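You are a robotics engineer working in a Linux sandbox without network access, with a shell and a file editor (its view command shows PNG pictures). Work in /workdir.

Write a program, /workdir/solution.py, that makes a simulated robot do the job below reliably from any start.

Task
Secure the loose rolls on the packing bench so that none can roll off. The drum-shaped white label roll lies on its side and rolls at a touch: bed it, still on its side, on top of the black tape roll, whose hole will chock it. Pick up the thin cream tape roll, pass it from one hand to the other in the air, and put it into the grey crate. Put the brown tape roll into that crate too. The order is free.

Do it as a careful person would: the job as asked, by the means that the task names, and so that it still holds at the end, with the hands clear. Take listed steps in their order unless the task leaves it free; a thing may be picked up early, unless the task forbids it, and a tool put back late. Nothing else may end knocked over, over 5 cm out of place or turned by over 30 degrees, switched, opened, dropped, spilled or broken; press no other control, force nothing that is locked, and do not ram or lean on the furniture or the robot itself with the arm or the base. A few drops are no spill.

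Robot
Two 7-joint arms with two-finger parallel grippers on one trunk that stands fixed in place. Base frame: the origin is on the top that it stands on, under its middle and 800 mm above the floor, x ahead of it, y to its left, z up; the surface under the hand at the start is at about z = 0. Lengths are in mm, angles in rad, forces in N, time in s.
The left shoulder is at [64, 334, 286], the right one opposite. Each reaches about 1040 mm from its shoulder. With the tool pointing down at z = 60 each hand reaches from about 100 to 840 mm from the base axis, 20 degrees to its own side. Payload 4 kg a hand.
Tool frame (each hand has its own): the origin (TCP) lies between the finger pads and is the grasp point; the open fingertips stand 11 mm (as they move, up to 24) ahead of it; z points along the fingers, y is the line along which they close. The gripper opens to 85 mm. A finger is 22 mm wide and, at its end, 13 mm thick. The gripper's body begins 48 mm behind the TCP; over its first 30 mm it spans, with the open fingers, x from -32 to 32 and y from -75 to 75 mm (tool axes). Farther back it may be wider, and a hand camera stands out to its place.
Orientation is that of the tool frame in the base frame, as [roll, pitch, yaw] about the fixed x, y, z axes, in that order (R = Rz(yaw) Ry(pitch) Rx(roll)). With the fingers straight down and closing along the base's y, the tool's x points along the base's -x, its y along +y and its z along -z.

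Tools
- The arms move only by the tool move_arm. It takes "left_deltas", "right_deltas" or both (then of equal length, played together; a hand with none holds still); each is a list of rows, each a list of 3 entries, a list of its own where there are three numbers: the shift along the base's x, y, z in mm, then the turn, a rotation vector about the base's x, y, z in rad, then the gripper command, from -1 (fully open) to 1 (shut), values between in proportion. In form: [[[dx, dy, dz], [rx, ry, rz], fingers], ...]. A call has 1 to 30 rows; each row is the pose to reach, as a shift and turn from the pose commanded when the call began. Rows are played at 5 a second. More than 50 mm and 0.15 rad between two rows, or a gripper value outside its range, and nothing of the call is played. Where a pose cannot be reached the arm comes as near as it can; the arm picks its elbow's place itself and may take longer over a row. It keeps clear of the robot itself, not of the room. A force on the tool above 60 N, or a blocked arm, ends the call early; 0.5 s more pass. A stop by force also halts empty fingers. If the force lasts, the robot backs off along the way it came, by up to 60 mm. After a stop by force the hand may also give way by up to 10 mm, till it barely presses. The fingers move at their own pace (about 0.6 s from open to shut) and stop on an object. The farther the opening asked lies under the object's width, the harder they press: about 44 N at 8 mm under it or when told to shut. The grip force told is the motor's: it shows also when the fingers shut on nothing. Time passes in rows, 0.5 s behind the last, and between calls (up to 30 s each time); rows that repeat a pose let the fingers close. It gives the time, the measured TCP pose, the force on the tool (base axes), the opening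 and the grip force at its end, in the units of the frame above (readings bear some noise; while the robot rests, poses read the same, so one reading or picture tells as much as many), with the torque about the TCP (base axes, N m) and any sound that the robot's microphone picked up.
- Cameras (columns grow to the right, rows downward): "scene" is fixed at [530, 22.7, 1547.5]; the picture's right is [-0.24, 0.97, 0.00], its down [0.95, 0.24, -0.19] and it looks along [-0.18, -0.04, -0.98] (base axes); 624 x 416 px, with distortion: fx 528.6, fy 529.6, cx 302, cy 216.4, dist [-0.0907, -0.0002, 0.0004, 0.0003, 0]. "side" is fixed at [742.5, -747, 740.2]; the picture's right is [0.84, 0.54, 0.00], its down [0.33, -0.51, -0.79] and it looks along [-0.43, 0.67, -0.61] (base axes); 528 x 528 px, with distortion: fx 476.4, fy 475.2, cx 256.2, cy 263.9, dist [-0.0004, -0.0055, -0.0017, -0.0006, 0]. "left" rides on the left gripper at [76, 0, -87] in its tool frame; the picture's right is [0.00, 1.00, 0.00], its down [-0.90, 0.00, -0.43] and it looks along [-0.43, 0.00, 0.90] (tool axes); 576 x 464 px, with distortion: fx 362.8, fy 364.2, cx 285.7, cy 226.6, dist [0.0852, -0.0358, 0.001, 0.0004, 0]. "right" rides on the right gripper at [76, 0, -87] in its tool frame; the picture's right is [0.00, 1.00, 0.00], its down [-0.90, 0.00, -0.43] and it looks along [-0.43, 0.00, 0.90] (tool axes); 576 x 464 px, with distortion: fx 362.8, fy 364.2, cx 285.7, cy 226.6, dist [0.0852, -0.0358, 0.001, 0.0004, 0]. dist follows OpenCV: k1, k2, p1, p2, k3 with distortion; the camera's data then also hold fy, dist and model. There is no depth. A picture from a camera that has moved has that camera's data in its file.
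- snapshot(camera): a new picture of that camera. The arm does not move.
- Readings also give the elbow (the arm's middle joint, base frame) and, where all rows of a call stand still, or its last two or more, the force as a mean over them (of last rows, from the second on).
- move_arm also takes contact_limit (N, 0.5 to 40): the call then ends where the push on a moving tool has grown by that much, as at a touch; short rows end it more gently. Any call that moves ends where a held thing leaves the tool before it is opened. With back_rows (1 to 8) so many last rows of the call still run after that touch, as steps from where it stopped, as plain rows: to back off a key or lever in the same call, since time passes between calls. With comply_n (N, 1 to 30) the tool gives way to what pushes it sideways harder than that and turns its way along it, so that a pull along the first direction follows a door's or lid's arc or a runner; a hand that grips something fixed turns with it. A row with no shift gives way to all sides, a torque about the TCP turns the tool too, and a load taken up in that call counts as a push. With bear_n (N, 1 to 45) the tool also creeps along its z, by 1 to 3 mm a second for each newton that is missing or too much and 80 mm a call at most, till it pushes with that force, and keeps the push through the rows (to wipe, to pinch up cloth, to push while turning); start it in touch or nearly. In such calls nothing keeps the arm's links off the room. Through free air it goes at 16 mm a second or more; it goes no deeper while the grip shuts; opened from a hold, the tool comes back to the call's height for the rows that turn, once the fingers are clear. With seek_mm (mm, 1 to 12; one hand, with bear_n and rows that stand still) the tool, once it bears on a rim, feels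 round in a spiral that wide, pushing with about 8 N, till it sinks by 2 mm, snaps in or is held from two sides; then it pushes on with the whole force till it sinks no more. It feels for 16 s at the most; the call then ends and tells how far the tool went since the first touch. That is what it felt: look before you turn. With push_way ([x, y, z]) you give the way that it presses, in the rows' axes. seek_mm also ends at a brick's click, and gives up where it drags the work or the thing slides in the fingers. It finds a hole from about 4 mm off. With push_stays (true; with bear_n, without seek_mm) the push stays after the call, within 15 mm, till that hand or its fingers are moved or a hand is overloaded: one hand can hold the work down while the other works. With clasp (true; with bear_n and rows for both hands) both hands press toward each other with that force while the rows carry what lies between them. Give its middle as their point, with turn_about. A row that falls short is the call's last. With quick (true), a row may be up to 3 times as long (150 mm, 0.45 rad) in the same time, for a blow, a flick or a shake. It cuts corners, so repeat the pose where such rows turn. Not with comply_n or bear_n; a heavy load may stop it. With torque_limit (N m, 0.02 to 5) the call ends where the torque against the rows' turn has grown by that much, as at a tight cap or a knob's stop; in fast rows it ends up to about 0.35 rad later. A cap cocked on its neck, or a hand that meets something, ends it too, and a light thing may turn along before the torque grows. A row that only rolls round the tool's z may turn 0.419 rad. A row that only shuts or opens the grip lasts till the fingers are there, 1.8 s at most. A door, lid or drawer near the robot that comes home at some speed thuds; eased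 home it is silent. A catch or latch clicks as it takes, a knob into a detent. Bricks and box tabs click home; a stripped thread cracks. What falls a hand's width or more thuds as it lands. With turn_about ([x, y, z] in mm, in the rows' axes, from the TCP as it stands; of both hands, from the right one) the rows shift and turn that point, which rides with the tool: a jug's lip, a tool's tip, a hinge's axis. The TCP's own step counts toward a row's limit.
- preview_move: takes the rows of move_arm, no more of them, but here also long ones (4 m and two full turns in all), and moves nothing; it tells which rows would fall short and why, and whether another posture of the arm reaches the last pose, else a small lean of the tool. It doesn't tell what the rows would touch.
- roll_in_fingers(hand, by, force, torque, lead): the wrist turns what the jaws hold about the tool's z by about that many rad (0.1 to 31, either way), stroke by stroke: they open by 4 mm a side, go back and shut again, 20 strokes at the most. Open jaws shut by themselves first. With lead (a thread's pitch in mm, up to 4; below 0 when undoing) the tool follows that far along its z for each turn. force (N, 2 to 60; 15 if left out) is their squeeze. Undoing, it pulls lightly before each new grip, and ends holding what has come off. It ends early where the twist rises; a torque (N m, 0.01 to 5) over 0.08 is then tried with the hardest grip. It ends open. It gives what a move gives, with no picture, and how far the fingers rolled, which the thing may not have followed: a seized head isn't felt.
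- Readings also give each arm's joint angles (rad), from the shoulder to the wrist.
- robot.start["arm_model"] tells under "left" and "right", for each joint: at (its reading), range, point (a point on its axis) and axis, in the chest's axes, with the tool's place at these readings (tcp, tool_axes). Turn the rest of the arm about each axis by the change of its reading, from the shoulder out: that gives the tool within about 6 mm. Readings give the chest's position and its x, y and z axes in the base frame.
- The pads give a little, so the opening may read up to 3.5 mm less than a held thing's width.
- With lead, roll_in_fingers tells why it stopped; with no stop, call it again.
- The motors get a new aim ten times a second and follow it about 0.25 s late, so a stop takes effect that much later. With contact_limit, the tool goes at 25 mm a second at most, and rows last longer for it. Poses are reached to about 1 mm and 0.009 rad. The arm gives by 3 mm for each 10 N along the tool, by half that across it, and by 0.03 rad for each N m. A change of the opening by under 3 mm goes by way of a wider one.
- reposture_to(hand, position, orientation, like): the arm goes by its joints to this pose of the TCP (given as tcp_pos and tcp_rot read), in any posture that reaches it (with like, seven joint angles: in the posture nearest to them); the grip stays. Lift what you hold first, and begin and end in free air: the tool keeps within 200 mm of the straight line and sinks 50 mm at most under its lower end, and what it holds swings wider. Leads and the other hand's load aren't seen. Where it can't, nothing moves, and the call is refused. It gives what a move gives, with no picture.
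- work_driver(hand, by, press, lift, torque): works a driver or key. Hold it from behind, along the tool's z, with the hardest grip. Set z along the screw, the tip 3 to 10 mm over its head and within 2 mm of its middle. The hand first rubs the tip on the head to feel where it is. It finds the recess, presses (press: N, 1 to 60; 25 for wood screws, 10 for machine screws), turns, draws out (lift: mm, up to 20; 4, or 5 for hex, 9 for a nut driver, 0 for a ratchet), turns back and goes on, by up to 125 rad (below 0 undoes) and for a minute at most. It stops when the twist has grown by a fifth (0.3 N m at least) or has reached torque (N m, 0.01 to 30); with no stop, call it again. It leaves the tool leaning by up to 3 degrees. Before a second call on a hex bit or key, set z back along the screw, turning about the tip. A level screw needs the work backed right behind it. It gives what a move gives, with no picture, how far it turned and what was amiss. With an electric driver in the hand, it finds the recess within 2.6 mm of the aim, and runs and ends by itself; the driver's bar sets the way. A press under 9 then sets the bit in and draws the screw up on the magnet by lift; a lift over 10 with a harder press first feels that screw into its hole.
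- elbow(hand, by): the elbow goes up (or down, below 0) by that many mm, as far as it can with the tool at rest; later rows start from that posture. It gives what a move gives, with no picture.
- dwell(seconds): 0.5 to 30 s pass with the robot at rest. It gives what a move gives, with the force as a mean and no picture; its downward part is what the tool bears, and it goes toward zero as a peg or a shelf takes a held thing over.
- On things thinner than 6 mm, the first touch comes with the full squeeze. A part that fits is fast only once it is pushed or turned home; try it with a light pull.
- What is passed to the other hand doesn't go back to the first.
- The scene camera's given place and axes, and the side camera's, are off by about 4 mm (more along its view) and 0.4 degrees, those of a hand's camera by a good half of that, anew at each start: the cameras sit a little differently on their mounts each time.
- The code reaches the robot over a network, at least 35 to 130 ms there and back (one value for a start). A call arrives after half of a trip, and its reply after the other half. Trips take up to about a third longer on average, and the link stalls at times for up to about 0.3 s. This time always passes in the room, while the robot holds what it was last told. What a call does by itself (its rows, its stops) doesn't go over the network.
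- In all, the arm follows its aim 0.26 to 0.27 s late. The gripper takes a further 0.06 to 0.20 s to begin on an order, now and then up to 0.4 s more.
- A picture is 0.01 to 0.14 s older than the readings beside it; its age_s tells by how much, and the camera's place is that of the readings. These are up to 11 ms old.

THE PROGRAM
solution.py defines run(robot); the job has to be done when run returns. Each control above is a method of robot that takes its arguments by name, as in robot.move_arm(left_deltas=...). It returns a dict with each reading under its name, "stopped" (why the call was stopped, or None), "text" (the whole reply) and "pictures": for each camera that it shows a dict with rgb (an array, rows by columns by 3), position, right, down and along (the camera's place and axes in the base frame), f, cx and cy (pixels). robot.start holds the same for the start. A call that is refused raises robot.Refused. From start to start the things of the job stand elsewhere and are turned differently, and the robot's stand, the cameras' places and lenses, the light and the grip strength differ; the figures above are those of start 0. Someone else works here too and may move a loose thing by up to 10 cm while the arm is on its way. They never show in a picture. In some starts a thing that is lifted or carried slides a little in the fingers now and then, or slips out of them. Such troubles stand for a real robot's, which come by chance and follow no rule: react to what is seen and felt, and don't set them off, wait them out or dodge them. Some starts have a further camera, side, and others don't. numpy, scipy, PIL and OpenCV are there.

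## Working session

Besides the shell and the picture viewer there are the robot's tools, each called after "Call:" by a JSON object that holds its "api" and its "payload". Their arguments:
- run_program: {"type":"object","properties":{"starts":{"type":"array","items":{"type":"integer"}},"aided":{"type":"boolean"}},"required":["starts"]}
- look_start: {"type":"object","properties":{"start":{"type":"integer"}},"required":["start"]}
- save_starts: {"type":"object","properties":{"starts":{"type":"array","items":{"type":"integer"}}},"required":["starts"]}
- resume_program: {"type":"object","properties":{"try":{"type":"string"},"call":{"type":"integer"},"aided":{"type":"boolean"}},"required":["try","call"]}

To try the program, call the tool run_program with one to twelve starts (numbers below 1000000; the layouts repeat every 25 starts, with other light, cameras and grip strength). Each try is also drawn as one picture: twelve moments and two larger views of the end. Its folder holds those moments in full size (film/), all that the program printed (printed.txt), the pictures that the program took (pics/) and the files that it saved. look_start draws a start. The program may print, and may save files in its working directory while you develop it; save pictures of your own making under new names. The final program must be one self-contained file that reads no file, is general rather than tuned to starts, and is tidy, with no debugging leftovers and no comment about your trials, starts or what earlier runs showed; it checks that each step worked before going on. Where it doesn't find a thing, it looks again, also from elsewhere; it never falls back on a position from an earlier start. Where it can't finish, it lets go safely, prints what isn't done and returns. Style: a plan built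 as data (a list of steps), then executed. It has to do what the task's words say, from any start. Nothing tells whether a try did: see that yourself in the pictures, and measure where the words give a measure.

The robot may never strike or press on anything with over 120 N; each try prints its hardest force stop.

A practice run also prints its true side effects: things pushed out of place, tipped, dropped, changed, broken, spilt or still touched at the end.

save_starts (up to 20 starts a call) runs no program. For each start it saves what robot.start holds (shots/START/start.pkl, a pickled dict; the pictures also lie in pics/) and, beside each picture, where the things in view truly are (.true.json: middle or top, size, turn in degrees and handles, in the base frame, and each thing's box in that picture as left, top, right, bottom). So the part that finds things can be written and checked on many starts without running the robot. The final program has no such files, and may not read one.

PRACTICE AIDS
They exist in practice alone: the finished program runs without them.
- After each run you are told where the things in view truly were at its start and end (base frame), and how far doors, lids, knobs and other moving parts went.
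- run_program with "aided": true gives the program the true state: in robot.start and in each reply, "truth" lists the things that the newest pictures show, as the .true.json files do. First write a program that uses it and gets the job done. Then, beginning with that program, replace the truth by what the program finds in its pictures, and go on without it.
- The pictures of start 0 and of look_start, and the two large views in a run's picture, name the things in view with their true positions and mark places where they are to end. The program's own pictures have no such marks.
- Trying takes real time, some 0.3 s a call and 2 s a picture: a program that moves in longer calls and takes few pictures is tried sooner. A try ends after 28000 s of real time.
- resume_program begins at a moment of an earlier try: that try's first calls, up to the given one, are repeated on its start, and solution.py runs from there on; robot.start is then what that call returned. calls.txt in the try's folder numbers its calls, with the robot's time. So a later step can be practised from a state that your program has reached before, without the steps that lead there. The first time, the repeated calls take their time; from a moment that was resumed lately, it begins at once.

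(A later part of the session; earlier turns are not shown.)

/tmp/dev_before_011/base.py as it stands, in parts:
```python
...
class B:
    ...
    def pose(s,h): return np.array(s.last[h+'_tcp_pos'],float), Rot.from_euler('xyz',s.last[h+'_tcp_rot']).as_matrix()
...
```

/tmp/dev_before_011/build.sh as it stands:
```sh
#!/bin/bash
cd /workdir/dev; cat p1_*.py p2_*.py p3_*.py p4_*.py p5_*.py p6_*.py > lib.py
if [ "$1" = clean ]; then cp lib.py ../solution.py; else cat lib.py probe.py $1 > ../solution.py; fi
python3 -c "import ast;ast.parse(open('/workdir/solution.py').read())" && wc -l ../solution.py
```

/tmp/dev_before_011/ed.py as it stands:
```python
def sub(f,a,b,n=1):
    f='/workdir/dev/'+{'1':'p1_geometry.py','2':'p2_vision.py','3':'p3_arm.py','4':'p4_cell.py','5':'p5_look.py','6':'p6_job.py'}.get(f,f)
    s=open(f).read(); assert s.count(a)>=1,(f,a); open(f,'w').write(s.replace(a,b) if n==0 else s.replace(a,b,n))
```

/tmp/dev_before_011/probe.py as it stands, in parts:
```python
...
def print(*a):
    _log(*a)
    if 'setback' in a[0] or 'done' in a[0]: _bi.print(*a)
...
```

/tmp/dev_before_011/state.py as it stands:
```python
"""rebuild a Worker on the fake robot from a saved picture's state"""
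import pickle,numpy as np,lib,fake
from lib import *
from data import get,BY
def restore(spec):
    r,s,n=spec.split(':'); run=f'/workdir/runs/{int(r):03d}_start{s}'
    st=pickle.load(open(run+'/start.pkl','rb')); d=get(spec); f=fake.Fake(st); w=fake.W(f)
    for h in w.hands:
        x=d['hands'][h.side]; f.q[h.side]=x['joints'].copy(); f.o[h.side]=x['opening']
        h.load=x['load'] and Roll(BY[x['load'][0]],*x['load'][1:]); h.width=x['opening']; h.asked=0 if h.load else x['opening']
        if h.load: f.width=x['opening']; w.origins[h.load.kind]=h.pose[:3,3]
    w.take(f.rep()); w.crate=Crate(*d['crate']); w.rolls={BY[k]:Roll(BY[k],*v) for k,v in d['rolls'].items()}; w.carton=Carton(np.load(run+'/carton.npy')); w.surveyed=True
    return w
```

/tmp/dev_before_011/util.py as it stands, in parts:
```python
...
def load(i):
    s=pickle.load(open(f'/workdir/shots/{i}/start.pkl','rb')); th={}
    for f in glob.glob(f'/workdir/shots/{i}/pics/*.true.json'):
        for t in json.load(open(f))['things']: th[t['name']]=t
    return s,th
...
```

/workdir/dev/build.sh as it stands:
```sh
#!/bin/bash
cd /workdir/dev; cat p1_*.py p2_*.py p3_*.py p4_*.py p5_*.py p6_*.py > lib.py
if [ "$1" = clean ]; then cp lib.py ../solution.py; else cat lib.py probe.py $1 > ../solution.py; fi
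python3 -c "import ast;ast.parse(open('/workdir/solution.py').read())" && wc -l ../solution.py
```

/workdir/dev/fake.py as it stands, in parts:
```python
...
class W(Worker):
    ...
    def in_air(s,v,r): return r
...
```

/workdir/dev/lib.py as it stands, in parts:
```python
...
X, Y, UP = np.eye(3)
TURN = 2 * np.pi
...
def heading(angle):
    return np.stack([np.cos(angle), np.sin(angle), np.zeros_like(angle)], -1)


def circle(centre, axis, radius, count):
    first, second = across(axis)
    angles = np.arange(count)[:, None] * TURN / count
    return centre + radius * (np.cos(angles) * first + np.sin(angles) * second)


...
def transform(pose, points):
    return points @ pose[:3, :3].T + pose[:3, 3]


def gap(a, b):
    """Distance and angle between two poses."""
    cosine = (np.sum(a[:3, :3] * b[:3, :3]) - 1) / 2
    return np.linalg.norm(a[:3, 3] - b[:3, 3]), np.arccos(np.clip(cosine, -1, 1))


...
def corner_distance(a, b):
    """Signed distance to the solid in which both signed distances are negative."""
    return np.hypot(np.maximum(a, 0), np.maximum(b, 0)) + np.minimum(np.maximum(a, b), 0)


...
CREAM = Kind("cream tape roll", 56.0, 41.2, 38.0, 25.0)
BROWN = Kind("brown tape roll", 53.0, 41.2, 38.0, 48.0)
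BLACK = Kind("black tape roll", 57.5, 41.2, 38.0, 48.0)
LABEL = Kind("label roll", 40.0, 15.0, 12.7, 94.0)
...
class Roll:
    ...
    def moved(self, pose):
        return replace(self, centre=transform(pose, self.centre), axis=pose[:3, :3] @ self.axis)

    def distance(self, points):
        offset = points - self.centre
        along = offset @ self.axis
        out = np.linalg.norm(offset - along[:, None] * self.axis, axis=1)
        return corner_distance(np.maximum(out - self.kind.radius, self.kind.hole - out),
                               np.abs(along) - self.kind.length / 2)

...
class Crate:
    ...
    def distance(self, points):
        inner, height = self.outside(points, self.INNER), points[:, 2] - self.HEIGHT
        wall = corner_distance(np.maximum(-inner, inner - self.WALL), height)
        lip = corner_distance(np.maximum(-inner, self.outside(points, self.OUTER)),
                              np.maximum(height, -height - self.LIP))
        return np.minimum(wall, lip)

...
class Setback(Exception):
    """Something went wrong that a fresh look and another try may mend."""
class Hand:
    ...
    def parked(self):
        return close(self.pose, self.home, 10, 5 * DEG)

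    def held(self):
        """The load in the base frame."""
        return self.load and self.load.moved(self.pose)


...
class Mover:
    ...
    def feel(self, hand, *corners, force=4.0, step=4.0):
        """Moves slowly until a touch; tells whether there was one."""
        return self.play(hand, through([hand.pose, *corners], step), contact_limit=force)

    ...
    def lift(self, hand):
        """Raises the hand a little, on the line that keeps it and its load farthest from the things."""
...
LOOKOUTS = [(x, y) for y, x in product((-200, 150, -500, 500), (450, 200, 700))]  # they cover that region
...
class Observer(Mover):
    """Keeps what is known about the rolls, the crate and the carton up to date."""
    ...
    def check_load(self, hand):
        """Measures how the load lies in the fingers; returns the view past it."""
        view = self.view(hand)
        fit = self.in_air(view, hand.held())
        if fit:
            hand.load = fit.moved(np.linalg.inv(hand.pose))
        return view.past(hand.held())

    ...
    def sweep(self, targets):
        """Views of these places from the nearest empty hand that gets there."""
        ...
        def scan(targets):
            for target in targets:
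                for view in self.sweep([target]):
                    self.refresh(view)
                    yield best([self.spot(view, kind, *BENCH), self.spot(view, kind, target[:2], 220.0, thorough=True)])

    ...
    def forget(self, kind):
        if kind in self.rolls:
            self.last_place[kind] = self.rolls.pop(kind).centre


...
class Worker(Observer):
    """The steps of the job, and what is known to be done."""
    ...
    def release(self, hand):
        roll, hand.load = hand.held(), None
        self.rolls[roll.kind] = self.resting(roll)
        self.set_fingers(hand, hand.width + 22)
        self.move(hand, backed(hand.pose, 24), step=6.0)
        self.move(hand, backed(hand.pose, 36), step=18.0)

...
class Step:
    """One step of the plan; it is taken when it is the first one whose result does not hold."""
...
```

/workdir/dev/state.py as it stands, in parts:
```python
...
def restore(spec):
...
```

```bash
cd /workdir && ls runs | tail -30; grep -v "^      m " runs/013_start1014/log.txt | cut -c1-220 | head -150
```

```text
011_start20
011_start4
011_start5
011_start6
011_start7
011_start9
012_start1000
012_start1001
012_start1002
012_start1003
012_start1004
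012_start1005
012_start1006
012_start1007
012_start1008
012_start1009
012_start1010
012_start1011
013_start1012
013_start1013
013_start1014
013_start1015
013_start1016
013_start1017
013_start1018
013_start1019
013_start1020
013_start1021
013_start1022
013_start1023
look the bench over
    chose the rest pose: left cost 0 0.2s slant 0 x[0. 1. 0.]
    chose the rest pose: right cost 0 0.4s slant 0 x[ 0. -1.  0.]
    carton (array([ -90., -950.]), array([ 510., -560.]), np.int64(1939))
    chose a lookout: left cost 0 0.1s slant 0 x[0. 1. 0.]
    crate s0.45 [366.  138.4  -0. ] 176.6 None [array([-1.1, -2.1,  0.4]), array([ 0.9,  1. , -4.2])] [array([191., 178., 152.], dtype=float32), array([198., 186., 156.], dtype=float32)]
    spot #17 3.5s ('None', 'cream tape roll')
    spot #17 3.3s cream s0.50 c[ 347.5 -396.6   12.5] tilt0.0 yaw0
    spot #17 1.5s brown s0.48 c[ 640.6 -333.    24. ] tilt0.0 yaw0
    spot #17 1.2s brown s0.47 c[ 641.6 -328.2   24. ] tilt0.0 yaw0
    spot #17 2.2s ('None', 'black tape roll')
    spot #17 2.6s black s0.45 c[515.1 -99.5  24. ] tilt0.0 yaw0
    spot #17 7.4s ('None', 'label roll')
    spot #17 7.0s label s0.44 c[ 257.5 -143.6   40. ] tilt90.0 yaw129
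pick up the cream tape roll
    chose the rest pose: left cost 0 0.1s slant 0 x[0. 1. 0.]
    chose the cream tape roll: right cost 2 0.4s slant 0 x[ 0.5 -0.9  0. ]
    locate #24 0.2s cream s0.49 c[ 347.4 -396.8   12.5] tilt0.0 yaw0
    spot #26 29.7s ('None', 'cream tape roll')
  setback: the cream tape roll is not where it was seen
pick up the cream tape roll
    chose a lookout: right cost 0 0.1s slant 0 x[ 0.5 -0.9  0. ]
    spot #33 3.1s ('None', 'cream tape roll')
    spot #33 50.1s ('None', 'cream tape roll')
    chose the rest pose: right cost 0 0.1s slant 0 x[ 0. -1.  0.]
    spot #36 3.6s cream s0.48 c[ 334.7 -475.6   12.5] tilt0.0 yaw0
    chose a lookout: right cost 0 0.1s slant 0 x[-0. -1.  0.]
    spot #40 1.8s ('None', 'cream tape roll')
    spot #40 25.5s ('None', 'cream tape roll')
    chose a lookout: right cost 0 0.1s slant 0 x[-0. -1.  0.]
    spot #44 3.0s ('None', 'cream tape roll')
    spot #44 53.2s ('None', 'cream tape roll')
    chose a lookout: right cost 2 0.1s slant 0 x[ 0.5 -0.9  0. ]
    spot #48 2.4s ('None', 'cream tape roll')
    spot #48 59.2s ('None', 'cream tape roll')
    chose a lookout: right cost 11 0.1s slant 20 x[ 0.5 -0.9  0.1]
    spot #52 2.5s ('None', 'cream tape roll')
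    spot #52 50.4s ('None', 'cream tape roll')
    chose the rest pose: right cost 0 0.1s slant 0 x[ 0. -1.  0.]
    chose a lookout: left cost 0 0.1s slant 0 x[0. 1. 0.]
    spot #58 2.8s cream s0.53 c[ 336.8 -471.9   12.5] tilt0.0 yaw0
    spot #58 47.2s ('None', 'cream tape roll')
    chose the rest pose: left cost 0 0.1s slant 0 x[0. 1. 0.]
    chose the cream tape roll: right cost 23 0.1s slant 14 x[-0.7 -0.7  0.2]
    locate #64 0.2s cream s0.55 c[ 338.4 -472.7   12.5] tilt0.0 yaw0
    locate #66 0.2s cream s0.55 c[ 338.5 -473.    12.5] tilt0.0 yaw0
    in_air #72 0.3s cream s0.54 c[ 351.7 -455.9   88.6] tilt0.2 yaw60
    load right cream [ -0.9 -46.   17.7] [ 13.7   0.1 -55.6]
pass the cream tape roll to the other hand
    chose the hand-over: right cost 1 0.1s slant 87 x[-0.9 -0.2 -0.2]
    in_air #75 0.3s cream s0.47 c[368.2  97.7 331.3] tilt89.9 yaw90
    load right cream [ -0.5 -46.6  17.1] [ 13.7   0.1 -55.6]
    chose the held roll: left cost 6 0.2s slant 90 x[-0.3 -0.  -1. ]
    in_air #79 0.2s cream s0.46 c[367.9  96.8 330.7] tilt89.9 yaw90
    in_air #81 0.3s cream s0.48 c[368.1  96.7 331. ] tilt89.9 yaw90
put the cream tape roll into the crate
    chose the rest pose: right cost 0 0.3s slant 0 x[ 0. -1.  0.]
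    chose the crate's floor: left cost 19 0.1s slant 0 x[-0.  1.  0.]
    in_air #91 0.2s cream s0.52 c[287.  142.9 242.8] tilt0.4 yaw159
    load left cream [  0.  -46.1  13.1] [-0.1 -0.2 57.3]
    locate #98 0.3s cream s0.55 c[286.4 143.5  17. ] tilt0.0 yaw0
pick up the brown tape roll
    chose the rest pose: left cost 0 0.1s slant 0 x[0. 1. 0.]
    chose the brown tape roll: right cost 0 0.1s slant 0 x[-0. -1. -0.]
    locate #105 0.3s brown s0.51 c[ 640.7 -329.2   24. ] tilt0.0 yaw0
    locate #107 0.2s brown s0.53 c[ 640.5 -329.4   24. ] tilt0.0 yaw0
    in_air #113 0.3s brown s0.53 c[ 640.2 -330.1  103.8] tilt0.2 yaw145
    load right brown [ -0.6 -44.5  17.1] [  0.1   0.2 -57.3]
put the brown tape roll into the crate
    chose the crate's floor: right cost 26 0.3s slant 0 x[ 0.2 -1.   0. ]
    in_air #118 0.2s brown s0.53 c[448.1 164.8 253.4] tilt0.1 yaw123
    load right brown [ -0.1 -44.8  17. ] [ -0.1   0.1 -57.3]
    locate #125 0.4s brown s0.59 c[447.7 164.4  28.5] tilt0.0 yaw0
pick up the label roll
    chose the label roll: right cost 2 0.2s slant 0 x[ 0.6 -0.8 -0. ]
    locate #131 0.2s label s0.48 c[ 258.  -144.2   40. ] tilt90.0 yaw130
    locate #133 0.2s label s0.45 c[ 258.  -144.5   40. ] tilt90.0 yaw130
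    in_air #139 0.3s label s0.47 c[ 258.4 -143.3  120.6] tilt89.7 yaw130
    load right label [ 0.5 -0.1 -3. ] [-57.3   0.1  -0.1]
bed the label roll on the black tape roll
    chose the black tape roll: right cost 12 0.1s slant 10 x[0.9 0.5 0. ]
    in_air #142 0.3s label s0.47 c[ 505.3 -107.3  127.1] tilt89.9 yaw30
    load right label [ 1.3  0.4 -2.9] [-57.3   0.1   0.1]
    locate #142 0.1s black s0.56 c[ 516.  -100.5   24. ] tilt0.0 yaw0
    in_air #144 0.2s label s0.47 c[ 505.9 -105.7  105.8] tilt89.9 yaw30
    load right label [ 1.1  0.1 -3.2] [-57.3   0.1   0. ]
    locate #144 0.2s black s0.55 c[ 515.7 -100.6   24. ] tilt0.0 yaw0
    in_air #147 0.3s label s0.48 c[ 505.1 -107.4   87.7] tilt89.9 yaw30
    load right label [ 1.1  0.3 -3.2] [-57.3   0.1   0. ]
    locate #147 0.2s black s0.52 c[ 515.8 -100.8   24. ] tilt0.0 yaw0
    chose a lookout: right cost -29 0.1s slant 0 x[0.9 0.5 0. ]
    locate #154 0.3s label s0.50 c[ 506.3 -106.9   84.7] tilt84.5 yaw30
    locate #154 0.2s black s0.56 c[ 516.  -100.3   24. ] tilt0.0 yaw0
check the result
    chose the rest pose: right cost 0 0.1s slant 0 x[ 0. -1.  0.]
    chose a lookout: left cost 0 0.1s slant 0 x[0. 1. 0.]
    spot #160 1.8s ('None', 'label roll')
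    chose the rest pose: left cost 0 0.1s slant 0 x[0. 1. 0.]
    chose a lookout: right cost -22 0.2s slant 0 x[0.9 0.5 0. ]
    locate #166 0.3s label s0.48 c[ 506.1 -106.7   85.1] tilt84.6 yaw30
    locate #166 0.2s black s0.56 c[ 515.8 -100.1   24. ] tilt0.0 yaw0
take the hands clear
    chose the rest pose: right cost 0 0.2s slant 0 x[ 0. -1.  0.]
all done
cpu 408
```

```bash
cd /workdir && grep -v "^      m " runs/013_start1013/log.txt | cut -c1-220 | head -150; ls runs/013_start1013 | head -80
```

```text
look the bench over
    chose the rest pose: left cost 0 0.3s slant 0 x[0. 1. 0.]
    chose the rest pose: right cost 0 0.4s slant 0 x[ 0. -1.  0.]
    carton (array([-170., -930.]), array([ 400., -560.]), np.int64(1746))
    chose a lookout: left cost 0 0.1s slant 0 x[0. 1. 0.]
    crate s0.44 [405.7 130.3   0. ] 12.1 None [array([-1.8,  0.3,  5.2]), array([ 0.1,  1.7, -2.2])] [array([227., 222., 195.], dtype=float32), array([238., 207., 165.], dtype=float32)]
    spot #17 2.6s ('None', 'cream tape roll')
    spot #17 3.4s cream s0.48 c[ 340.  -421.8   12.5] tilt0.0 yaw0
    spot #17 1.9s ('None', 'brown tape roll')
    spot #17 0.9s brown s0.46 c[ 601.3 -353.8   24. ] tilt0.0 yaw0
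    spot #17 2.4s ('None', 'black tape roll')
    spot #17 2.7s black s0.50 c[ 377.7 -175.7   24. ] tilt0.0 yaw0
    spot #17 7.4s ('None', 'label roll')
    spot #17 7.0s label s0.42 c[ 189.7 -183.8   40. ] tilt90.0 yaw98
pick up the cream tape roll
    chose the rest pose: left cost 0 0.1s slant 0 x[0. 1. 0.]
    chose the cream tape roll: right cost 3 0.4s slant 0 x[ 0.7 -0.7  0. ]
    locate #24 0.3s cream s0.51 c[ 340.5 -423.    12.5] tilt0.0 yaw0
    locate #26 0.3s cream s0.46 c[ 340.6 -423.    12.5] tilt0.0 yaw0
    in_air #32 0.3s cream s0.47 c[ 341.  -424.    93.2] tilt0.3 yaw20
    load right cream [-0.  46.6 15.9] [  0.1  -0.2 -57.3]
pass the cream tape roll to the other hand
    chose the hand-over: right cost 1 0.3s slant 90 x[ 1. -0.  0.]
    in_air #36 0.3s cream s0.53 c[404.7  88.9 329.2] tilt89.7 yaw90
    load right cream [-0.4 47.  14.5] [  0.1   0.  -57.3]
    chose the held roll: left cost 7 0.1s slant 90 x[-0.5 -0.  -0.9]
    in_air #40 0.3s cream s0.44 c[405.3  89.  331. ] tilt89.7 yaw90
    in_air #42 0.3s cream s0.49 c[405.8  89.4 330.3] tilt89.9 yaw90
put the cream tape roll into the crate
    chose the rest pose: right cost 0 0.2s slant 0 x[ 0. -1.  0.]
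    chose the crate's floor: left cost 19 0.1s slant 0 x[0. 1. 0.]
    in_air #53 0.3s cream s0.54 c[328.7 113.2 243. ] tilt0.1 yaw104
    load left cream [ -0.5 -46.   14.1] [-0.1 -0.2 57.3]
    locate #60 0.2s cream s0.57 c[327.4 113.2  17. ] tilt0.0 yaw0
pick up the brown tape roll
    chose the rest pose: left cost 0 0.1s slant 0 x[0. 1. 0.]
    chose the brown tape roll: right cost 0 0.1s slant 0 x[-0. -1. -0.]
    locate #67 0.2s brown s0.50 c[ 601.4 -354.2   24. ] tilt0.0 yaw0
    locate #69 0.2s brown s0.54 c[ 601.2 -354.5   24. ] tilt0.0 yaw0
    in_air #75 0.2s brown s0.54 c[ 601.9 -354.1  102.4] tilt0.3 yaw153
    load right brown [ -0.2 -45.   17.2] [  0.1  -0.1 -57.3]
put the brown tape roll into the crate
    chose the crate's floor: right cost 27 0.6s slant 0 x[ 0.3 -0.9  0. ]
    in_air #80 0.3s brown s0.52 c[477.8 175.9 254.1] tilt0.5 yaw110
    load right brown [  0.2 -44.6  17.2] [  0.1  -0.3 -57.3]
    locate #87 0.4s brown s0.59 c[477.7 177.4  28.5] tilt0.0 yaw0
pick up the label roll
    chose the label roll: right cost 12 0.2s slant 20 x[ 0.1 -1.   0. ]
    spot #93 1.9s label s0.34 c[ 193.4 -188.5   40. ] tilt90.0 yaw98
    locate #93 2.1s label s0.39 c[ 193.4 -188.5   40. ] tilt90.0 yaw98
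    spot #95 22.6s ('None', 'label roll')
  setback: the label roll is not where it was seen
pick up the label roll
    chose a lookout: right cost 2 0.2s slant 0 x[ 0.5 -0.9  0. ]
    spot #100 4.8s label s0.44 c[ 204.8 -295.4   40. ] tilt90.0 yaw116
    spot #100 3.0s label s0.44 c[ 204.8 -295.4   40. ] tilt90.0 yaw116
    chose the label roll: right cost 17 0.1s slant 30 x[ 0.4 -0.9  0. ]
    locate #103 0.3s label s0.45 c[ 206.6 -295.8   40. ] tilt90.0 yaw116
    spot #105 1.8s label s0.33 c[ 207.4 -295.6   40. ] tilt90.0 yaw116
    locate #105 2.0s label s0.39 c[ 207.4 -295.6   40. ] tilt90.0 yaw116
    in_air #111 0.3s label s0.44 c[ 207.  -296.1  119.5] tilt89.8 yaw116
    load right label [-0.6 -0.4 -0.7] [-57.3  -0.2  -0. ]
bed the label roll on the black tape roll
    chose the black tape roll: right cost 2 0.1s slant 0 x[ 0.5 -0.9  0. ]
    in_air #114 0.3s label s0.51 c[ 371.  -165.4  128.4] tilt89.9 yaw120
    load right label [-0.5 -0.1 -1.2] [-57.3  -0.   -0.2]
    locate #114 0.2s black s0.53 c[ 378.1 -176.4   24. ] tilt0.0 yaw0
    in_air #116 0.4s label s0.51 c[ 371.8 -167.   105.5] tilt89.9 yaw120
    load right label [-0.6 -0.  -1.5] [-57.3  -0.   -0.1]
    locate #116 0.2s black s0.51 c[ 377.7 -176.7   24. ] tilt0.0 yaw0
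    in_air #119 0.3s label s0.51 c[ 371.2 -166.7   88. ] tilt89.4 yaw120
    load right label [-0.2 -0.1 -1.2] [-57.3  -0.1  -0.4]
    locate #119 0.2s black s0.51 c[ 377.8 -176.6   24. ] tilt0.0 yaw0
    chose a lookout: right cost -30 0.1s slant 0 x[ 0.5 -0.9  0. ]
    locate #126 0.2s label s0.49 c[ 371.3 -165.4   84.9] tilt81.9 yaw120
    locate #126 0.2s black s0.53 c[ 377.1 -176.9   24. ] tilt0.0 yaw0
check the result
    chose the rest pose: right cost 0 0.1s slant 0 x[ 0. -1.  0.]
    chose a lookout: left cost 0 0.1s slant 0 x[0. 1. 0.]
    chose the rest pose: left cost 0 0.1s slant 0 x[0. 1. 0.]
    chose a lookout: right cost -26 0.1s slant 0 x[ 0.9 -0.5  0. ]
    locate #138 0.2s label s0.41 c[ 370.9 -165.6   84.7] tilt82.0 yaw120
    locate #138 0.1s black s0.55 c[ 376.8 -177.4   24. ] tilt0.0 yaw0
take the hands clear
    chose the rest pose: right cost 0 0.1s slant 0 x[ 0. -1.  0.]
all done
cpu 102
calls.txt
carton.npy
film
film.png
log.txt
pics
printed.txt
s003_left.pkl
s005_left.pkl
s009_right.pkl
s011_right.pkl
s013_scene.pkl
s017_left.pkl
s024_right.pkl
s026_right.pkl
s032_right.pkl
s036_right.pkl
s040_left.pkl
s042_left.pkl
s053_left.pkl
s060_left.pkl
s067_right.pkl
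s069_right.pkl
s075_right.pkl
s080_right.pkl
s087_right.pkl
s093_right.pkl
s095_right.pkl
s100_right.pkl
s103_right.pkl
s105_right.pkl
s111_right.pkl
s114_right.pkl
s116_right.pkl
s119_right.pkl
s126_right.pkl
s132_left.pkl
s138_right.pkl
solution.py
start.pkl
```

```bash
cd /workdir/dev && cat show.py data.py state.py; python3 show.py 3 1 013:1014:24 013:1014:26 013:1014:33 013:1014:40 013:1014:44 013:1014:64
```

```text
import sys,pickle,glob
from mont import mont
def find(spec):
    r,s,n=spec.split(':'); return glob.glob(f'/workdir/runs/{int(r):03d}_start{s}/s{int(n):03d}_*.pkl')[0]
if __name__=='__main__':
    a=sys.argv[3:]; mont([pickle.load(open(find(x),'rb'))['pic']['rgb'] for x in a],'/workdir/pics/m0.png',int(sys.argv[1]),float(sys.argv[2]),a)
import pickle,glob,numpy as np
from lib import *
np.set_printoptions(precision=2, suppress=True, linewidth=170)
NAMES={'masking tape':CREAM,'parcel tape roll':BROWN,'duct tape':BLACK,'label roll':LABEL}
BY={k.name:k for k in KINDS}
def getview(d,screen=False):
    h=d['hands'][d['cam']]; f=np.vstack([finger_balls(h['opening']), body_balls(h['opening'])[:20]])+[0,0,0,3]
    ld=h['load'] and Roll(BY[h['load'][0]],h['load'][1],h['load'][2]).moved(h['pose'])
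    v=View(d['pic'],carried(f,h['pose']),h['white'],h['pose'][:3,:3]@h['off'])
    return v.past(ld) if ld and screen else v
def truths(d):
    out={}
    held={BY[h['load'][0]]:Roll(BY[h['load'][0]],h['load'][1],h['load'][2]).moved(h['pose']) for h in d['hands'].values() if h['load']}
    for t in d['truth'] or []:
        k=NAMES.get(t['name'])
        if not k: continue
        c=np.array(t['centre'],float)
        if k in held: out[k]=(Roll(k,c,held[k].axis),'held')
        elif k is LABEL: out[k]=(Roll(k,c,heading(np.radians(t['yaw']))),'bench' if c[2]<50 else 'bed')
        elif t['tilt']%180<3 or t['tilt']%180>177: out[k]=(Roll(k,c,UP),'crate' if c[2]>k.length/2+2.5 else 'bench')
    return out
def shots(pat='006_*'):
    for f in sorted(glob.glob(f'/workdir/runs/{pat}/s[0-9]*.pkl')):
        d=pickle.load(open(f,'rb'))
        if d['cam']!='scene' and d['hands'][d['cam']]['white'] is not None: yield f.split('runs/')[1],d

def get(spec):
    r,s,n=spec.split(':'); return pickle.load(open(glob.glob(f'/workdir/runs/{int(r):03d}_start{s}/s{int(n):03d}_*.pkl')[0],'rb'))
def known(d,k): return Roll(k,*d['rolls'][k.name])
def draw(d,rolls,v=None):
    v=v or getview(d); im=cv2.resize(np.array(d['pic']['rgb']),None,fx=2,fy=2,interpolation=cv2.INTER_CUBIC)
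    for r,col in zip(rolls,[(255,0,0),(0,200,0),(0,0,255),(255,0,255)]):
        p,t,w=roll_outline(r.kind,r.centre[None],r.axis[None],v.position,60)
        for q in v.project(p[0][w[0]>0.1]): cv2.circle(im,(int(q[0]*2+.5),int(q[1]*2+.5)),1,col,-1)
    return im
_ST={}
def anyview(f,d):
    if d['cam']!='scene': return getview(d)
    run=f.rsplit('/',1)[0]; st=pickle.load(open(run+'/start.pkl','rb')); hs=[Hand(st,s) for s in('left','right')]
    for h in hs: h.pose,h.joints,h.opening=(d['hands'][h.side][k] for k in('pose','joints','opening'))
    return View(d['pic'],np.vstack([h.balls() for h in hs]+[Mover.MAST]))
def every(pat):
    for f in sorted(glob.glob(f'/workdir/runs/{pat}/s[0-9]*.pkl')): yield f,pickle.load(open(f,'rb'))
"""rebuild a Worker on the fake robot from a saved picture's state"""
import pickle,numpy as np,lib
_f=lib.fit_roll
import fake
lib.fit_roll=_f
from lib import *
from data import get,BY
def restore(spec):
    fake.W.refit=Observer.refit
    r,s,n=spec.split(':'); run=f'/workdir/runs/{int(r):03d}_start{s}'
    st=pickle.load(open(run+'/start.pkl','rb')); d=get(spec); f=fake.Fake(st); w=fake.W(f)
    for h in w.hands:
        x=d['hands'][h.side]; f.q[h.side]=x['joints'].copy(); f.o[h.side]=x['opening']
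        h.load=x['load'] and Roll(BY[x['load'][0]],*x['load'][1:]); h.width=x['opening']; h.asked=0 if h.load else x['opening']
        if h.load: f.width=x['opening']; w.origins[h.load.kind]=h.pose[:3,3]
    w.take(f.rep()); w.crate=Crate(*d['crate']); w.rolls={BY[k]:Roll(BY[k],*v) for k,v in d['rolls'].items()}; w.carton=Carton(np.load(run+'/carton.npy')); w.surveyed=True
    return w
```

View /workdir/pics/m0.png

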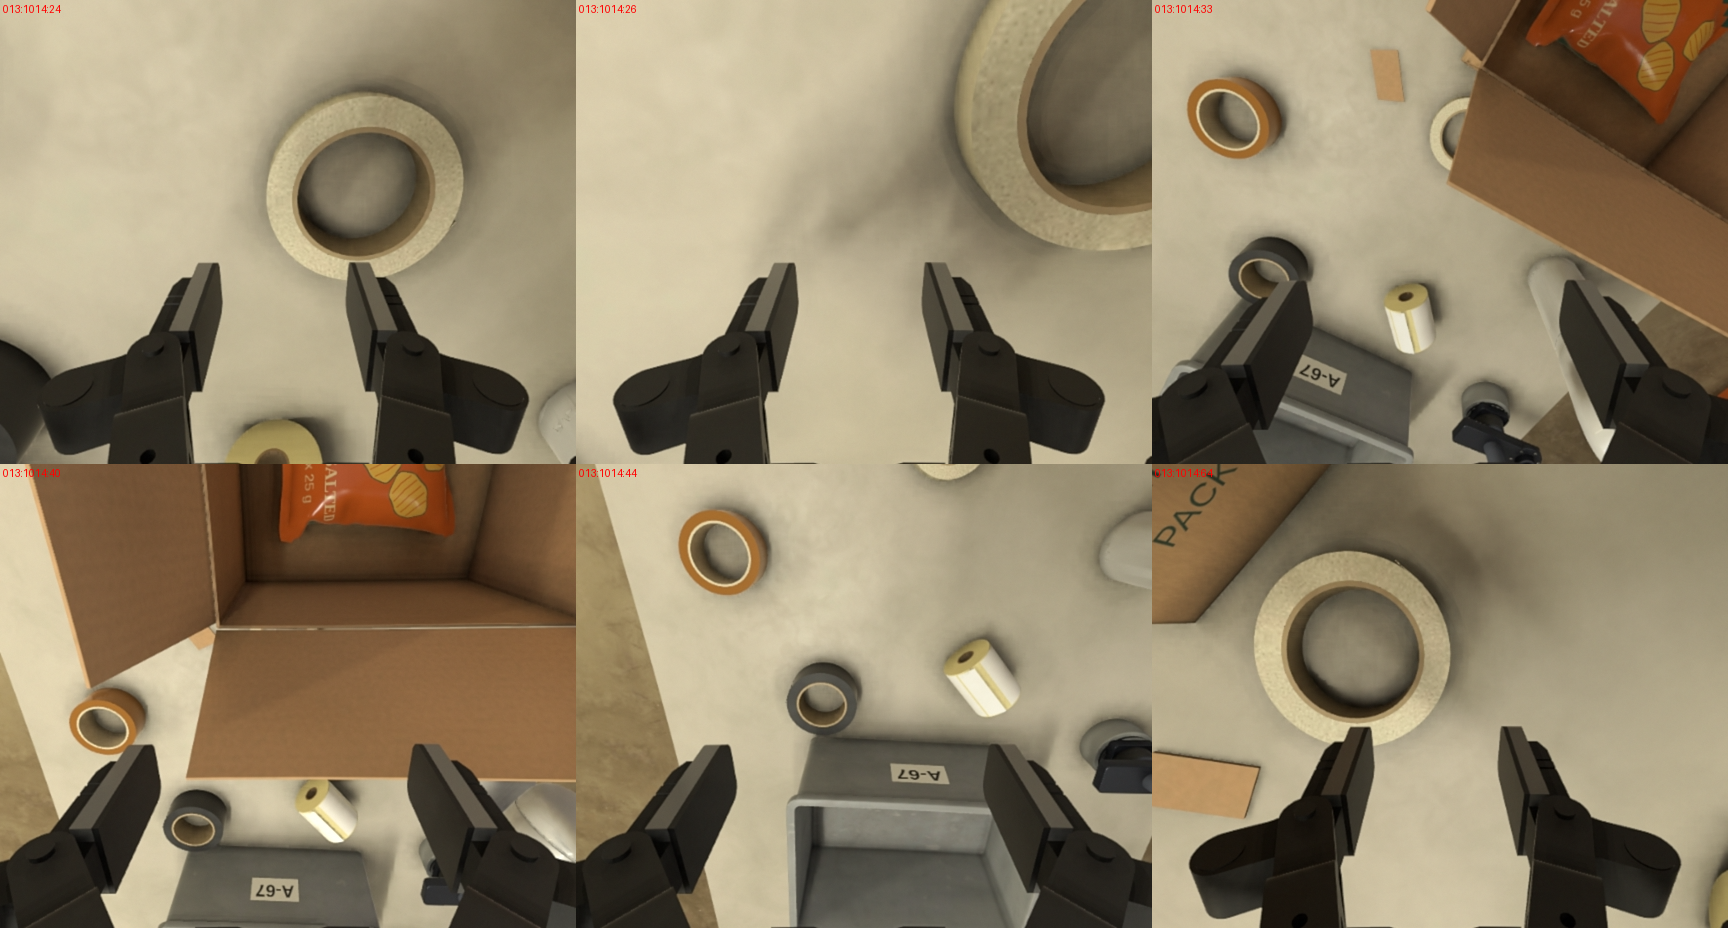

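```bash
cd /workdir/dev && cat fake.py; cat order.py; cat inj*.py | head -120; cat ed.py; nproc
```

```text
"""kinematic dry run of the plan on random layouts"""
import sys,time,pickle,numpy as np,lib
from lib import *
from util import load
np.set_printoptions(precision=1,suppress=True,linewidth=170)
class Fake:
    class Refused(Exception): pass
    def __init__(s,start):
        s.start=start; s.arm={h:Arm(start,h) for h in('left','right')}; s.q={h:np.array(start[h+'_joint angles'],float) for h in s.arm}
        s.o={h:85. for h in s.arm}; s.width=0; s.repo=0; s.q3=0; s.log=[]
    def rep(s):
        r={'stopped':None,'text':''}
        for h in s.arm:
            p=s.arm[h].forward(s.q[h])[0]; r[h+'_tcp_pos']=p[:3,3]; r[h+'_tcp_rot']=Rotation.from_matrix(p[:3,:3]).as_euler('xyz'); r[h+'_joint angles']=s.q[h]; r[h+'_opening']=s.o[h]
        return r
    def move_arm(s,contact_limit=None,**k):
        (n,rows),=k.items(); h=n.split('_')[0]; a=s.arm[h]; p=a.forward(s.q[h])[0]; last=p
        for sh,tu,f in rows:
            g=make_pose(p[:3,3]+sh,rotation(tu)@p[:3,:3]); d,an=gap(g,last); assert d<=50 and an<=0.15,(d,an); last=g
            r=a.follow(s.q[h],[g],0.0)
            if not r: s.log.append('short'); break
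            s.q[h]=r[0]
        s.o[h]=(1-f)*42.5 if f<0.99 else (s.width if s.o[h]>s.width+8 or s.o[h]>84 else s.o[h])
        return s.rep()
    def reposture_to(s,hand,position,orientation,like): s.q[hand]=np.array(like); s.repo+=1; return s.rep()
    def dwell(s,seconds): return s.rep()
    def preview_move(s,**k): return {'text':'ok'}
class V:
    def past(s,r): return s
class W(Worker):
    def survey(s):
        s.carton=s.robot.carton
        for h in s.hands: s.park(h)
        s.crate=s.robot.crate; next(s.sweep([s.crate.centre])); s.rolls=dict(s.robot.rolls); s.surveyed=True
    def view(s,hand,picture=None): return V()
    def refresh(s,*a,**k): pass
    def in_air(s,v,r): return r
    def locate(s,v,r,needed=0): return r
    def refit(s,v,r,needed=0): return replace(r,score=1)
    def close_on(s,hand,roll,grip,sight): s.robot.width=grip.width-1.5; super().close_on(hand,roll,grip,sight)
    def lower(s,hand,goal): s.move(hand,goal)
    def choose(s,options,purpose):
        t=time.process_time(); n=s.robot.repo
        try: o=super().choose(options,purpose)
        finally: t=time.process_time()-t
        s.robot.log.append(f'{purpose.replace("the ","")[:7]}:{o.hand.side[0]}{"J"*(s.robot.repo-n)}{o.cost:.0f}'+(f'({t:.0f}s)' if t>2 else '')+(f'[q3 {o.hand.joints[2]:.1f}]' if abs(o.hand.joints[2])>.75 else '')); return o
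lib.Worker=W; lib.fit_roll=lambda v,r,*a,**k: replace(r,score=1)
def layout(i,wild):
    st,th=load(i%25); rng=np.random.default_rng(i); f=Fake(st)
    cx=th['right box flap']['centre'][0]; g=Carton.grid(); f.carton=Carton((abs(g[...,0]-cx)<175)&(abs(g[...,1]+710)<155))
    N={'masking tape':CREAM,'parcel tape roll':BROWN,'duct tape':BLACK,'label roll':LABEL}
    while True:
        t=th['weighing tote']; f.crate=Crate(np.array(t['centre'])*[1,1,0]+wild*rng.uniform(-.4,.4,3)*[1,1,0],heading(np.radians(t['yaw']+wild*rng.uniform(-.08,.08))))
        f.rolls={}
        for n,k in N.items():
            t=th[n]; c=np.array(t['centre'],float)+wild*rng.uniform(0,1)**.5*heading(rng.uniform(0,7)); c[2]=40 if k is LABEL else k.length/2
            f.rolls[k]=Roll(k,c,heading(np.radians(t['yaw'])+(wild>0)*rng.uniform(0,7)) if k is LABEL else UP)
        ok=all(f.crate.outside(r.centre,Crate.INNER)>0 and min((o.distance(r.balls()[:,:3])-r.balls()[:,3]).min() for o in [f.crate,f.carton]+[q for q in f.rolls.values() if q is not r])>(12 if wild else -99) and np.linalg.norm(r.centre[:2]-[60,-330])>120 and np.linalg.norm(r.centre[:2])>120 for r in f.rolls.values())
        if ok: return f
if __name__=='__main__':
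    a,b,wild=map(int,sys.argv[1:4])
    for i in range(a,b):
        f=layout(i,wild); out=[]; lib.print=lambda x: out.append(x); t=time.process_time(); lib.run(f)
        bad=[o.strip() for o in out if 'setback' in o or 'not done' in o]
        if bad or len(sys.argv)>4: print(i,f'{time.process_time()-t:.0f}s',' '.join(l for l in f.log if len(sys.argv)>4 and not l.startswith('rest')))
        if bad: print('    ',{b:bad.count(b) for b in bad},'crate',f.crate.centre[:2],[(k.name[:5],r.centre[:2].round().tolist()) for k,r in f.rolls.items()],f.rolls[LABEL].axis[:2])
        sys.stdout.flush()
import sys,pickle
from util import load
o={}
for a in sys.argv[1:]:
    i,n=a.split('='); st,_=load(int(i)); o[round(sum(st['left_joint angles'])+sum(st['right_joint angles']),2)]=n.replace('_',' ')
assert len(o)==len(sys.argv)-1
open('inj_now.py','w').write(open('inject.py').read().replace("open('/dev/null') and ORDER",repr(o)))


# ======== development: forced drops ========
_SC={ # kind, step, purpose-call index, fraction
 'label mid':(LABEL,'bed',0,0.55),'label late':(LABEL,'bed',0,0.85),'label lift':(LABEL,'pick',1,0.5),'label early':(LABEL,'bed',0,0.25),
 'cream mid':(CREAM,'hand_over',-1,0.45),'cream late':(CREAM,'hand_over',-1,0.7),'cream end':(CREAM,'hand_over',-1,1.0),
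 'cream taken':(CREAM,'stow',-2,0.3),'brown mid':(BROWN,'stow',-1,0.4),'brown late':(BROWN,'stow',-1,0.6),'brown end':(BROWN,'stow',-1,0.9),'label over':(LABEL,'bed',0,1.0)}
_ORDER={13.71: 'label late', 14.56: 'label late', 13.47: 'brown mid', 14.1: 'brown late', 15.0: 'cream mid', 13.91: 'cream mid', 8.78: 'label late', 13.88: 'brown mid', 13.64: 'cream late', 12.95: 'label mid', 8.47: 'brown late', 13.79: 'cream taken'}
class _Drop:
    def __init__(s,r):
        s.r=r; s.start=r.start; s.Refused=r.Refused; s.n=0; s.done=False
        key=round(sum(r.start['left_joint angles'])+sum(r.start['right_joint angles']),2)
        s.name=_ORDER.get(key) or list(_SC)[int(abs(key)*100)%len(_SC)]; _bi.print('scenario',s.name,key)
    def __getattr__(s,n): return getattr(s.r,n)
    def move_arm(s,**k):
        kind,step,idx,fr=_SC[s.name]; w=_WORK[0]; h=w.holder(kind); key=h and f'{h.side}_deltas'
        if not s.done and h and key in k and step in [x.name for x in _tb.extract_stack()] and h.asked==0:
            rows=k[key]; far=np.linalg.norm(rows[-1][0][:2])>100
            hit=(idx==-1 and far) or (idx==-2 and len(rows)>4) or (idx==0 and far) or (idx==1 and s.n==1); s.n+=1
            if hit:
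                s.done=True; i=min(int(fr*len(rows)),len(rows)-1,22); rows=(rows+[rows[-1]]*8)[:i+7]; op=1-2*min(h.width+16,85)/85
                k[key]=[[r[0],r[1],op if i<=j<i+4 else r[2]] for j,r in enumerate(rows)]
                _log('      INJECT',s.name); rep=dict(s.r.move_arm(**k)); rep2=s.r.move_arm(**{key:[[[0,0,0],[0,0,0],1]]}); rep2['stopped']='the held thing left the tool (forced)'
                return rep2
        return s.r.move_arm(**k)
_WORK=[]
_i2=Worker.__init__
def _i3(self,robot): _i2(self,robot); _WORK.append(self)
Worker.__init__=_i3
_run2=run
def run(robot): _run2(_Drop(robot))


# ======== development: forced drops ========
_SC={ # kind, step, purpose-call index, fraction
 'label mid':(LABEL,'bed',0,0.55),'label late':(LABEL,'bed',0,0.85),'label lift':(LABEL,'pick',1,0.5),'label early':(LABEL,'bed',0,0.25),
 'cream mid':(CREAM,'hand_over',-1,0.45),'cream late':(CREAM,'hand_over',-1,0.7),'cream end':(CREAM,'hand_over',-1,1.0),
 'cream taken':(CREAM,'stow',-2,0.3),'brown mid':(BROWN,'stow',-1,0.4),'brown late':(BROWN,'stow',-1,0.6),'brown end':(BROWN,'stow',-1,0.9),'label over':(LABEL,'bed',0,1.0)}
_ORDER=open('/dev/null') and ORDER
class _Drop:
    def __init__(s,r):
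        s.r=r; s.start=r.start; s.Refused=r.Refused; s.n=0; s.done=False
        key=round(sum(r.start['left_joint angles'])+sum(r.start['right_joint angles']),2)
        s.name=_ORDER.get(key) or list(_SC)[int(abs(key)*100)%len(_SC)]; _bi.print('scenario',s.name,key)
    def __getattr__(s,n): return getattr(s.r,n)
    def move_arm(s,**k):
        kind,step,idx,fr=_SC[s.name]; w=_WORK[0]; h=w.holder(kind); key=h and f'{h.side}_deltas'
        if not s.done and h and key in k and step in [x.name for x in _tb.extract_stack()] and h.asked==0:
            rows=k[key]; far=np.linalg.norm(rows[-1][0][:2])>100
            hit=(idx==-1 and far) or (idx==-2 and len(rows)>4) or (idx==0 and far) or (idx==1 and s.n==1); s.n+=1
            if hit:
                s.done=True; i=min(int(fr*len(rows)),len(rows)-1,22); rows=(rows+[rows[-1]]*8)[:i+7]; op=1-2*min(h.width+16,85)/85
                k[key]=[[r[0],r[1],op if i<=j<i+4 else r[2]] for j,r in enumerate(rows)]
                _log('      INJECT',s.name); rep=dict(s.r.move_arm(**k)); rep2=s.r.move_arm(**{key:[[[0,0,0],[0,0,0],1]]}); rep2['stopped']='the held thing left the tool (forced)'
                return rep2
        return s.r.move_arm(**k)
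_WORK=[]
_i2=Worker.__init__
def _i3(self,robot): _i2(self,robot); _WORK.append(self)
Worker.__init__=_i3
_run2=run
def run(robot): _run2(_Drop(robot))
def sub(f,a,b,n=1):
    f='/workdir/dev/'+{'1':'p1_geometry.py','2':'p2_vision.py','3':'p3_arm.py','4':'p4_cell.py','5':'p5_look.py','6':'p6_job.py'}.get(f,f)
    s=open(f).read(); assert s.count(a)>=1,(f,a); open(f,'w').write(s.replace(a,b) if n==0 else s.replace(a,b,n))
2
```

```bash
cd /workdir/dev && cp -r /workdir/dev/p[1-6]_*.py /tmp/ && python3 - <<'E'
from ed import sub
sub('3','''SWIVELS = (0.0, 0.5, -0.5)  # twists of the upper arm that are tried
''','''SWIVELS = (0.0, 0.5, -0.5)  # twists of the upper arm that are tried
CAMERA = np.array([76.0, 0.0, -87.0])  # the hand camera's place in tool axes
''')
sub('1','''        return corner_distance(flat - overhang, points[:, 2] - self.FLAPS)
''','''        return corner_distance(flat - overhang, points[:, 2] - self.FLAPS)

    def hides(self, eye, points):
        return np.any([self.distance(along) < 0 for along in np.linspace(points, eye, 12)], axis=0)
''')
sub('5','''        seen = np.array([76 + distance * np.sin(ahead), 0, distance * np.cos(ahead) - 87])
        options = []
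''','''        seen = CAMERA + distance * np.array([np.sin(ahead), 0, np.cos(ahead)])
        around, options = circle(target, UP, distance / 6, 16), []
''')
sub('5','''            cost = 0.5 * abs(lean) + 4 * gap(pose, hand.pose)[1] - 30 * pose[:3, 0] @ side
''','''            hidden = [solid.hides(transform(pose, CAMERA), around) for solid in (self.carton, self.crate) if solid]
            cost = 60 * np.any(hidden, axis=0).mean() + 0.5 * abs(lean) + 4 * gap(pose, hand.pose)[1]
            cost -= 30 * pose[:3, 0] @ side
''')
sub('5','''        yield from scan(([distant.centre] if distant else []) + LOOKOUTS)
''','''        yield from scan(([distant.centre] if distant else []) + LOOKOUTS)
        yield distant
''')
sub('5','''        """Measures how the load lies in the fingers; returns the view past it."""
        view = self.view(hand)
        fit = self.in_air(view, hand.held())
        if fit:
            hand.load = fit.moved(np.linalg.inv(hand.pose))
''','''        """Measures how the load lies in the fingers (its score is 0 if it is not seen); returns the view past it."""
        view = self.view(hand)
        fit = self.in_air(view, hand.held())
        hand.load = fit.moved(np.linalg.inv(hand.pose)) if fit else replace(hand.load, score=0.0)
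''')
sub('6','''        self.lift(hand)
        self.check_load(hand)
''','''        taken = hand.pose
        self.lift(hand)
        self.check_load(hand)
        if not hand.load.score:
            self.feel(hand, taken, force=3.0)
            self.release(hand)
            self.forget(kind)
            raise Setback(f"the {kind.name} did not hang in the fingers as it was gripped")
''')
sub('6','''        Step("clear", "take the hands clear"''','''        Step("free", "set down what is still held", work.let_go, lambda: not any(h.load for h in work.hands), 4),
        Step("clear", "take the hands clear"''')
E
sed -i 's/def in_air(s,v,r): return r/def in_air(s,v,r): return replace(r,score=1)/' fake.py
./build.sh && cat > /tmp/t1.py <<'E'
import sys; sys.path.insert(0,'/workdir/dev')
from state import *
w=restore('13:1014:26')
for tgt in ([347,-397],[335,-475],[366,138],[450,-200],[200,-500]):
    next(w.sweep([tgt])); 
    h=[h for h in w.hands if not h.parked()][0]
    print(tgt,h.side,transform(h.pose,CAMERA),w.robot.log[-1])
E
python3 -W ignore /tmp/t1.py; timeout 500 python3 -W ignore fake.py 0 25 0
```

```text
1661 ../solution.py
[347, -397] right [ 498.92 -484.71  573.78] a looko:r2
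[335, -475] right [ 510.42 -475.    573.78] a looko:r13
[366, 138] left [366.   313.42 573.78] a looko:l0
[450, -200] right [ 450.   -375.42  573.78] a looko:r0
[200, -500] right [ 351.92 -412.29  573.78] a looko:r27
```

```bash
cd /workdir/dev && cat > inj2.py <<'E'


# ======== development: pretend the black roll was shoved, and that a load is once not seen ========
_sv=Worker.survey
def _sv2(self):
    _sv(self); b=self.rolls[BLACK]
    best_=max((b.centre*[1,1,0]+45*heading(a) for a in np.arange(12)*TURN/12),key=lambda p:min(o.distance((p+24*UP)[None])[0] for o in [self.crate,self.carton]+[r for r in self.rolls.values() if r is not b]))
    self.origins[BLACK]=best_; _bi.print('pretended origin',best_,b.centre)
    self._blind=[CREAM,BROWN,LABEL][int(abs(b.centre[0]))%3]
Worker.survey=_sv2
_ia=Observer.in_air
def _ia2(self,view,roll):
    if getattr(self,'_blind',None) is roll.kind:
        self._blind=None; return None
    return _ia(self,view,roll)
Observer.in_air=_ia2
E
./build.sh inj2.py
```

```text
1677 ../solution.py
```

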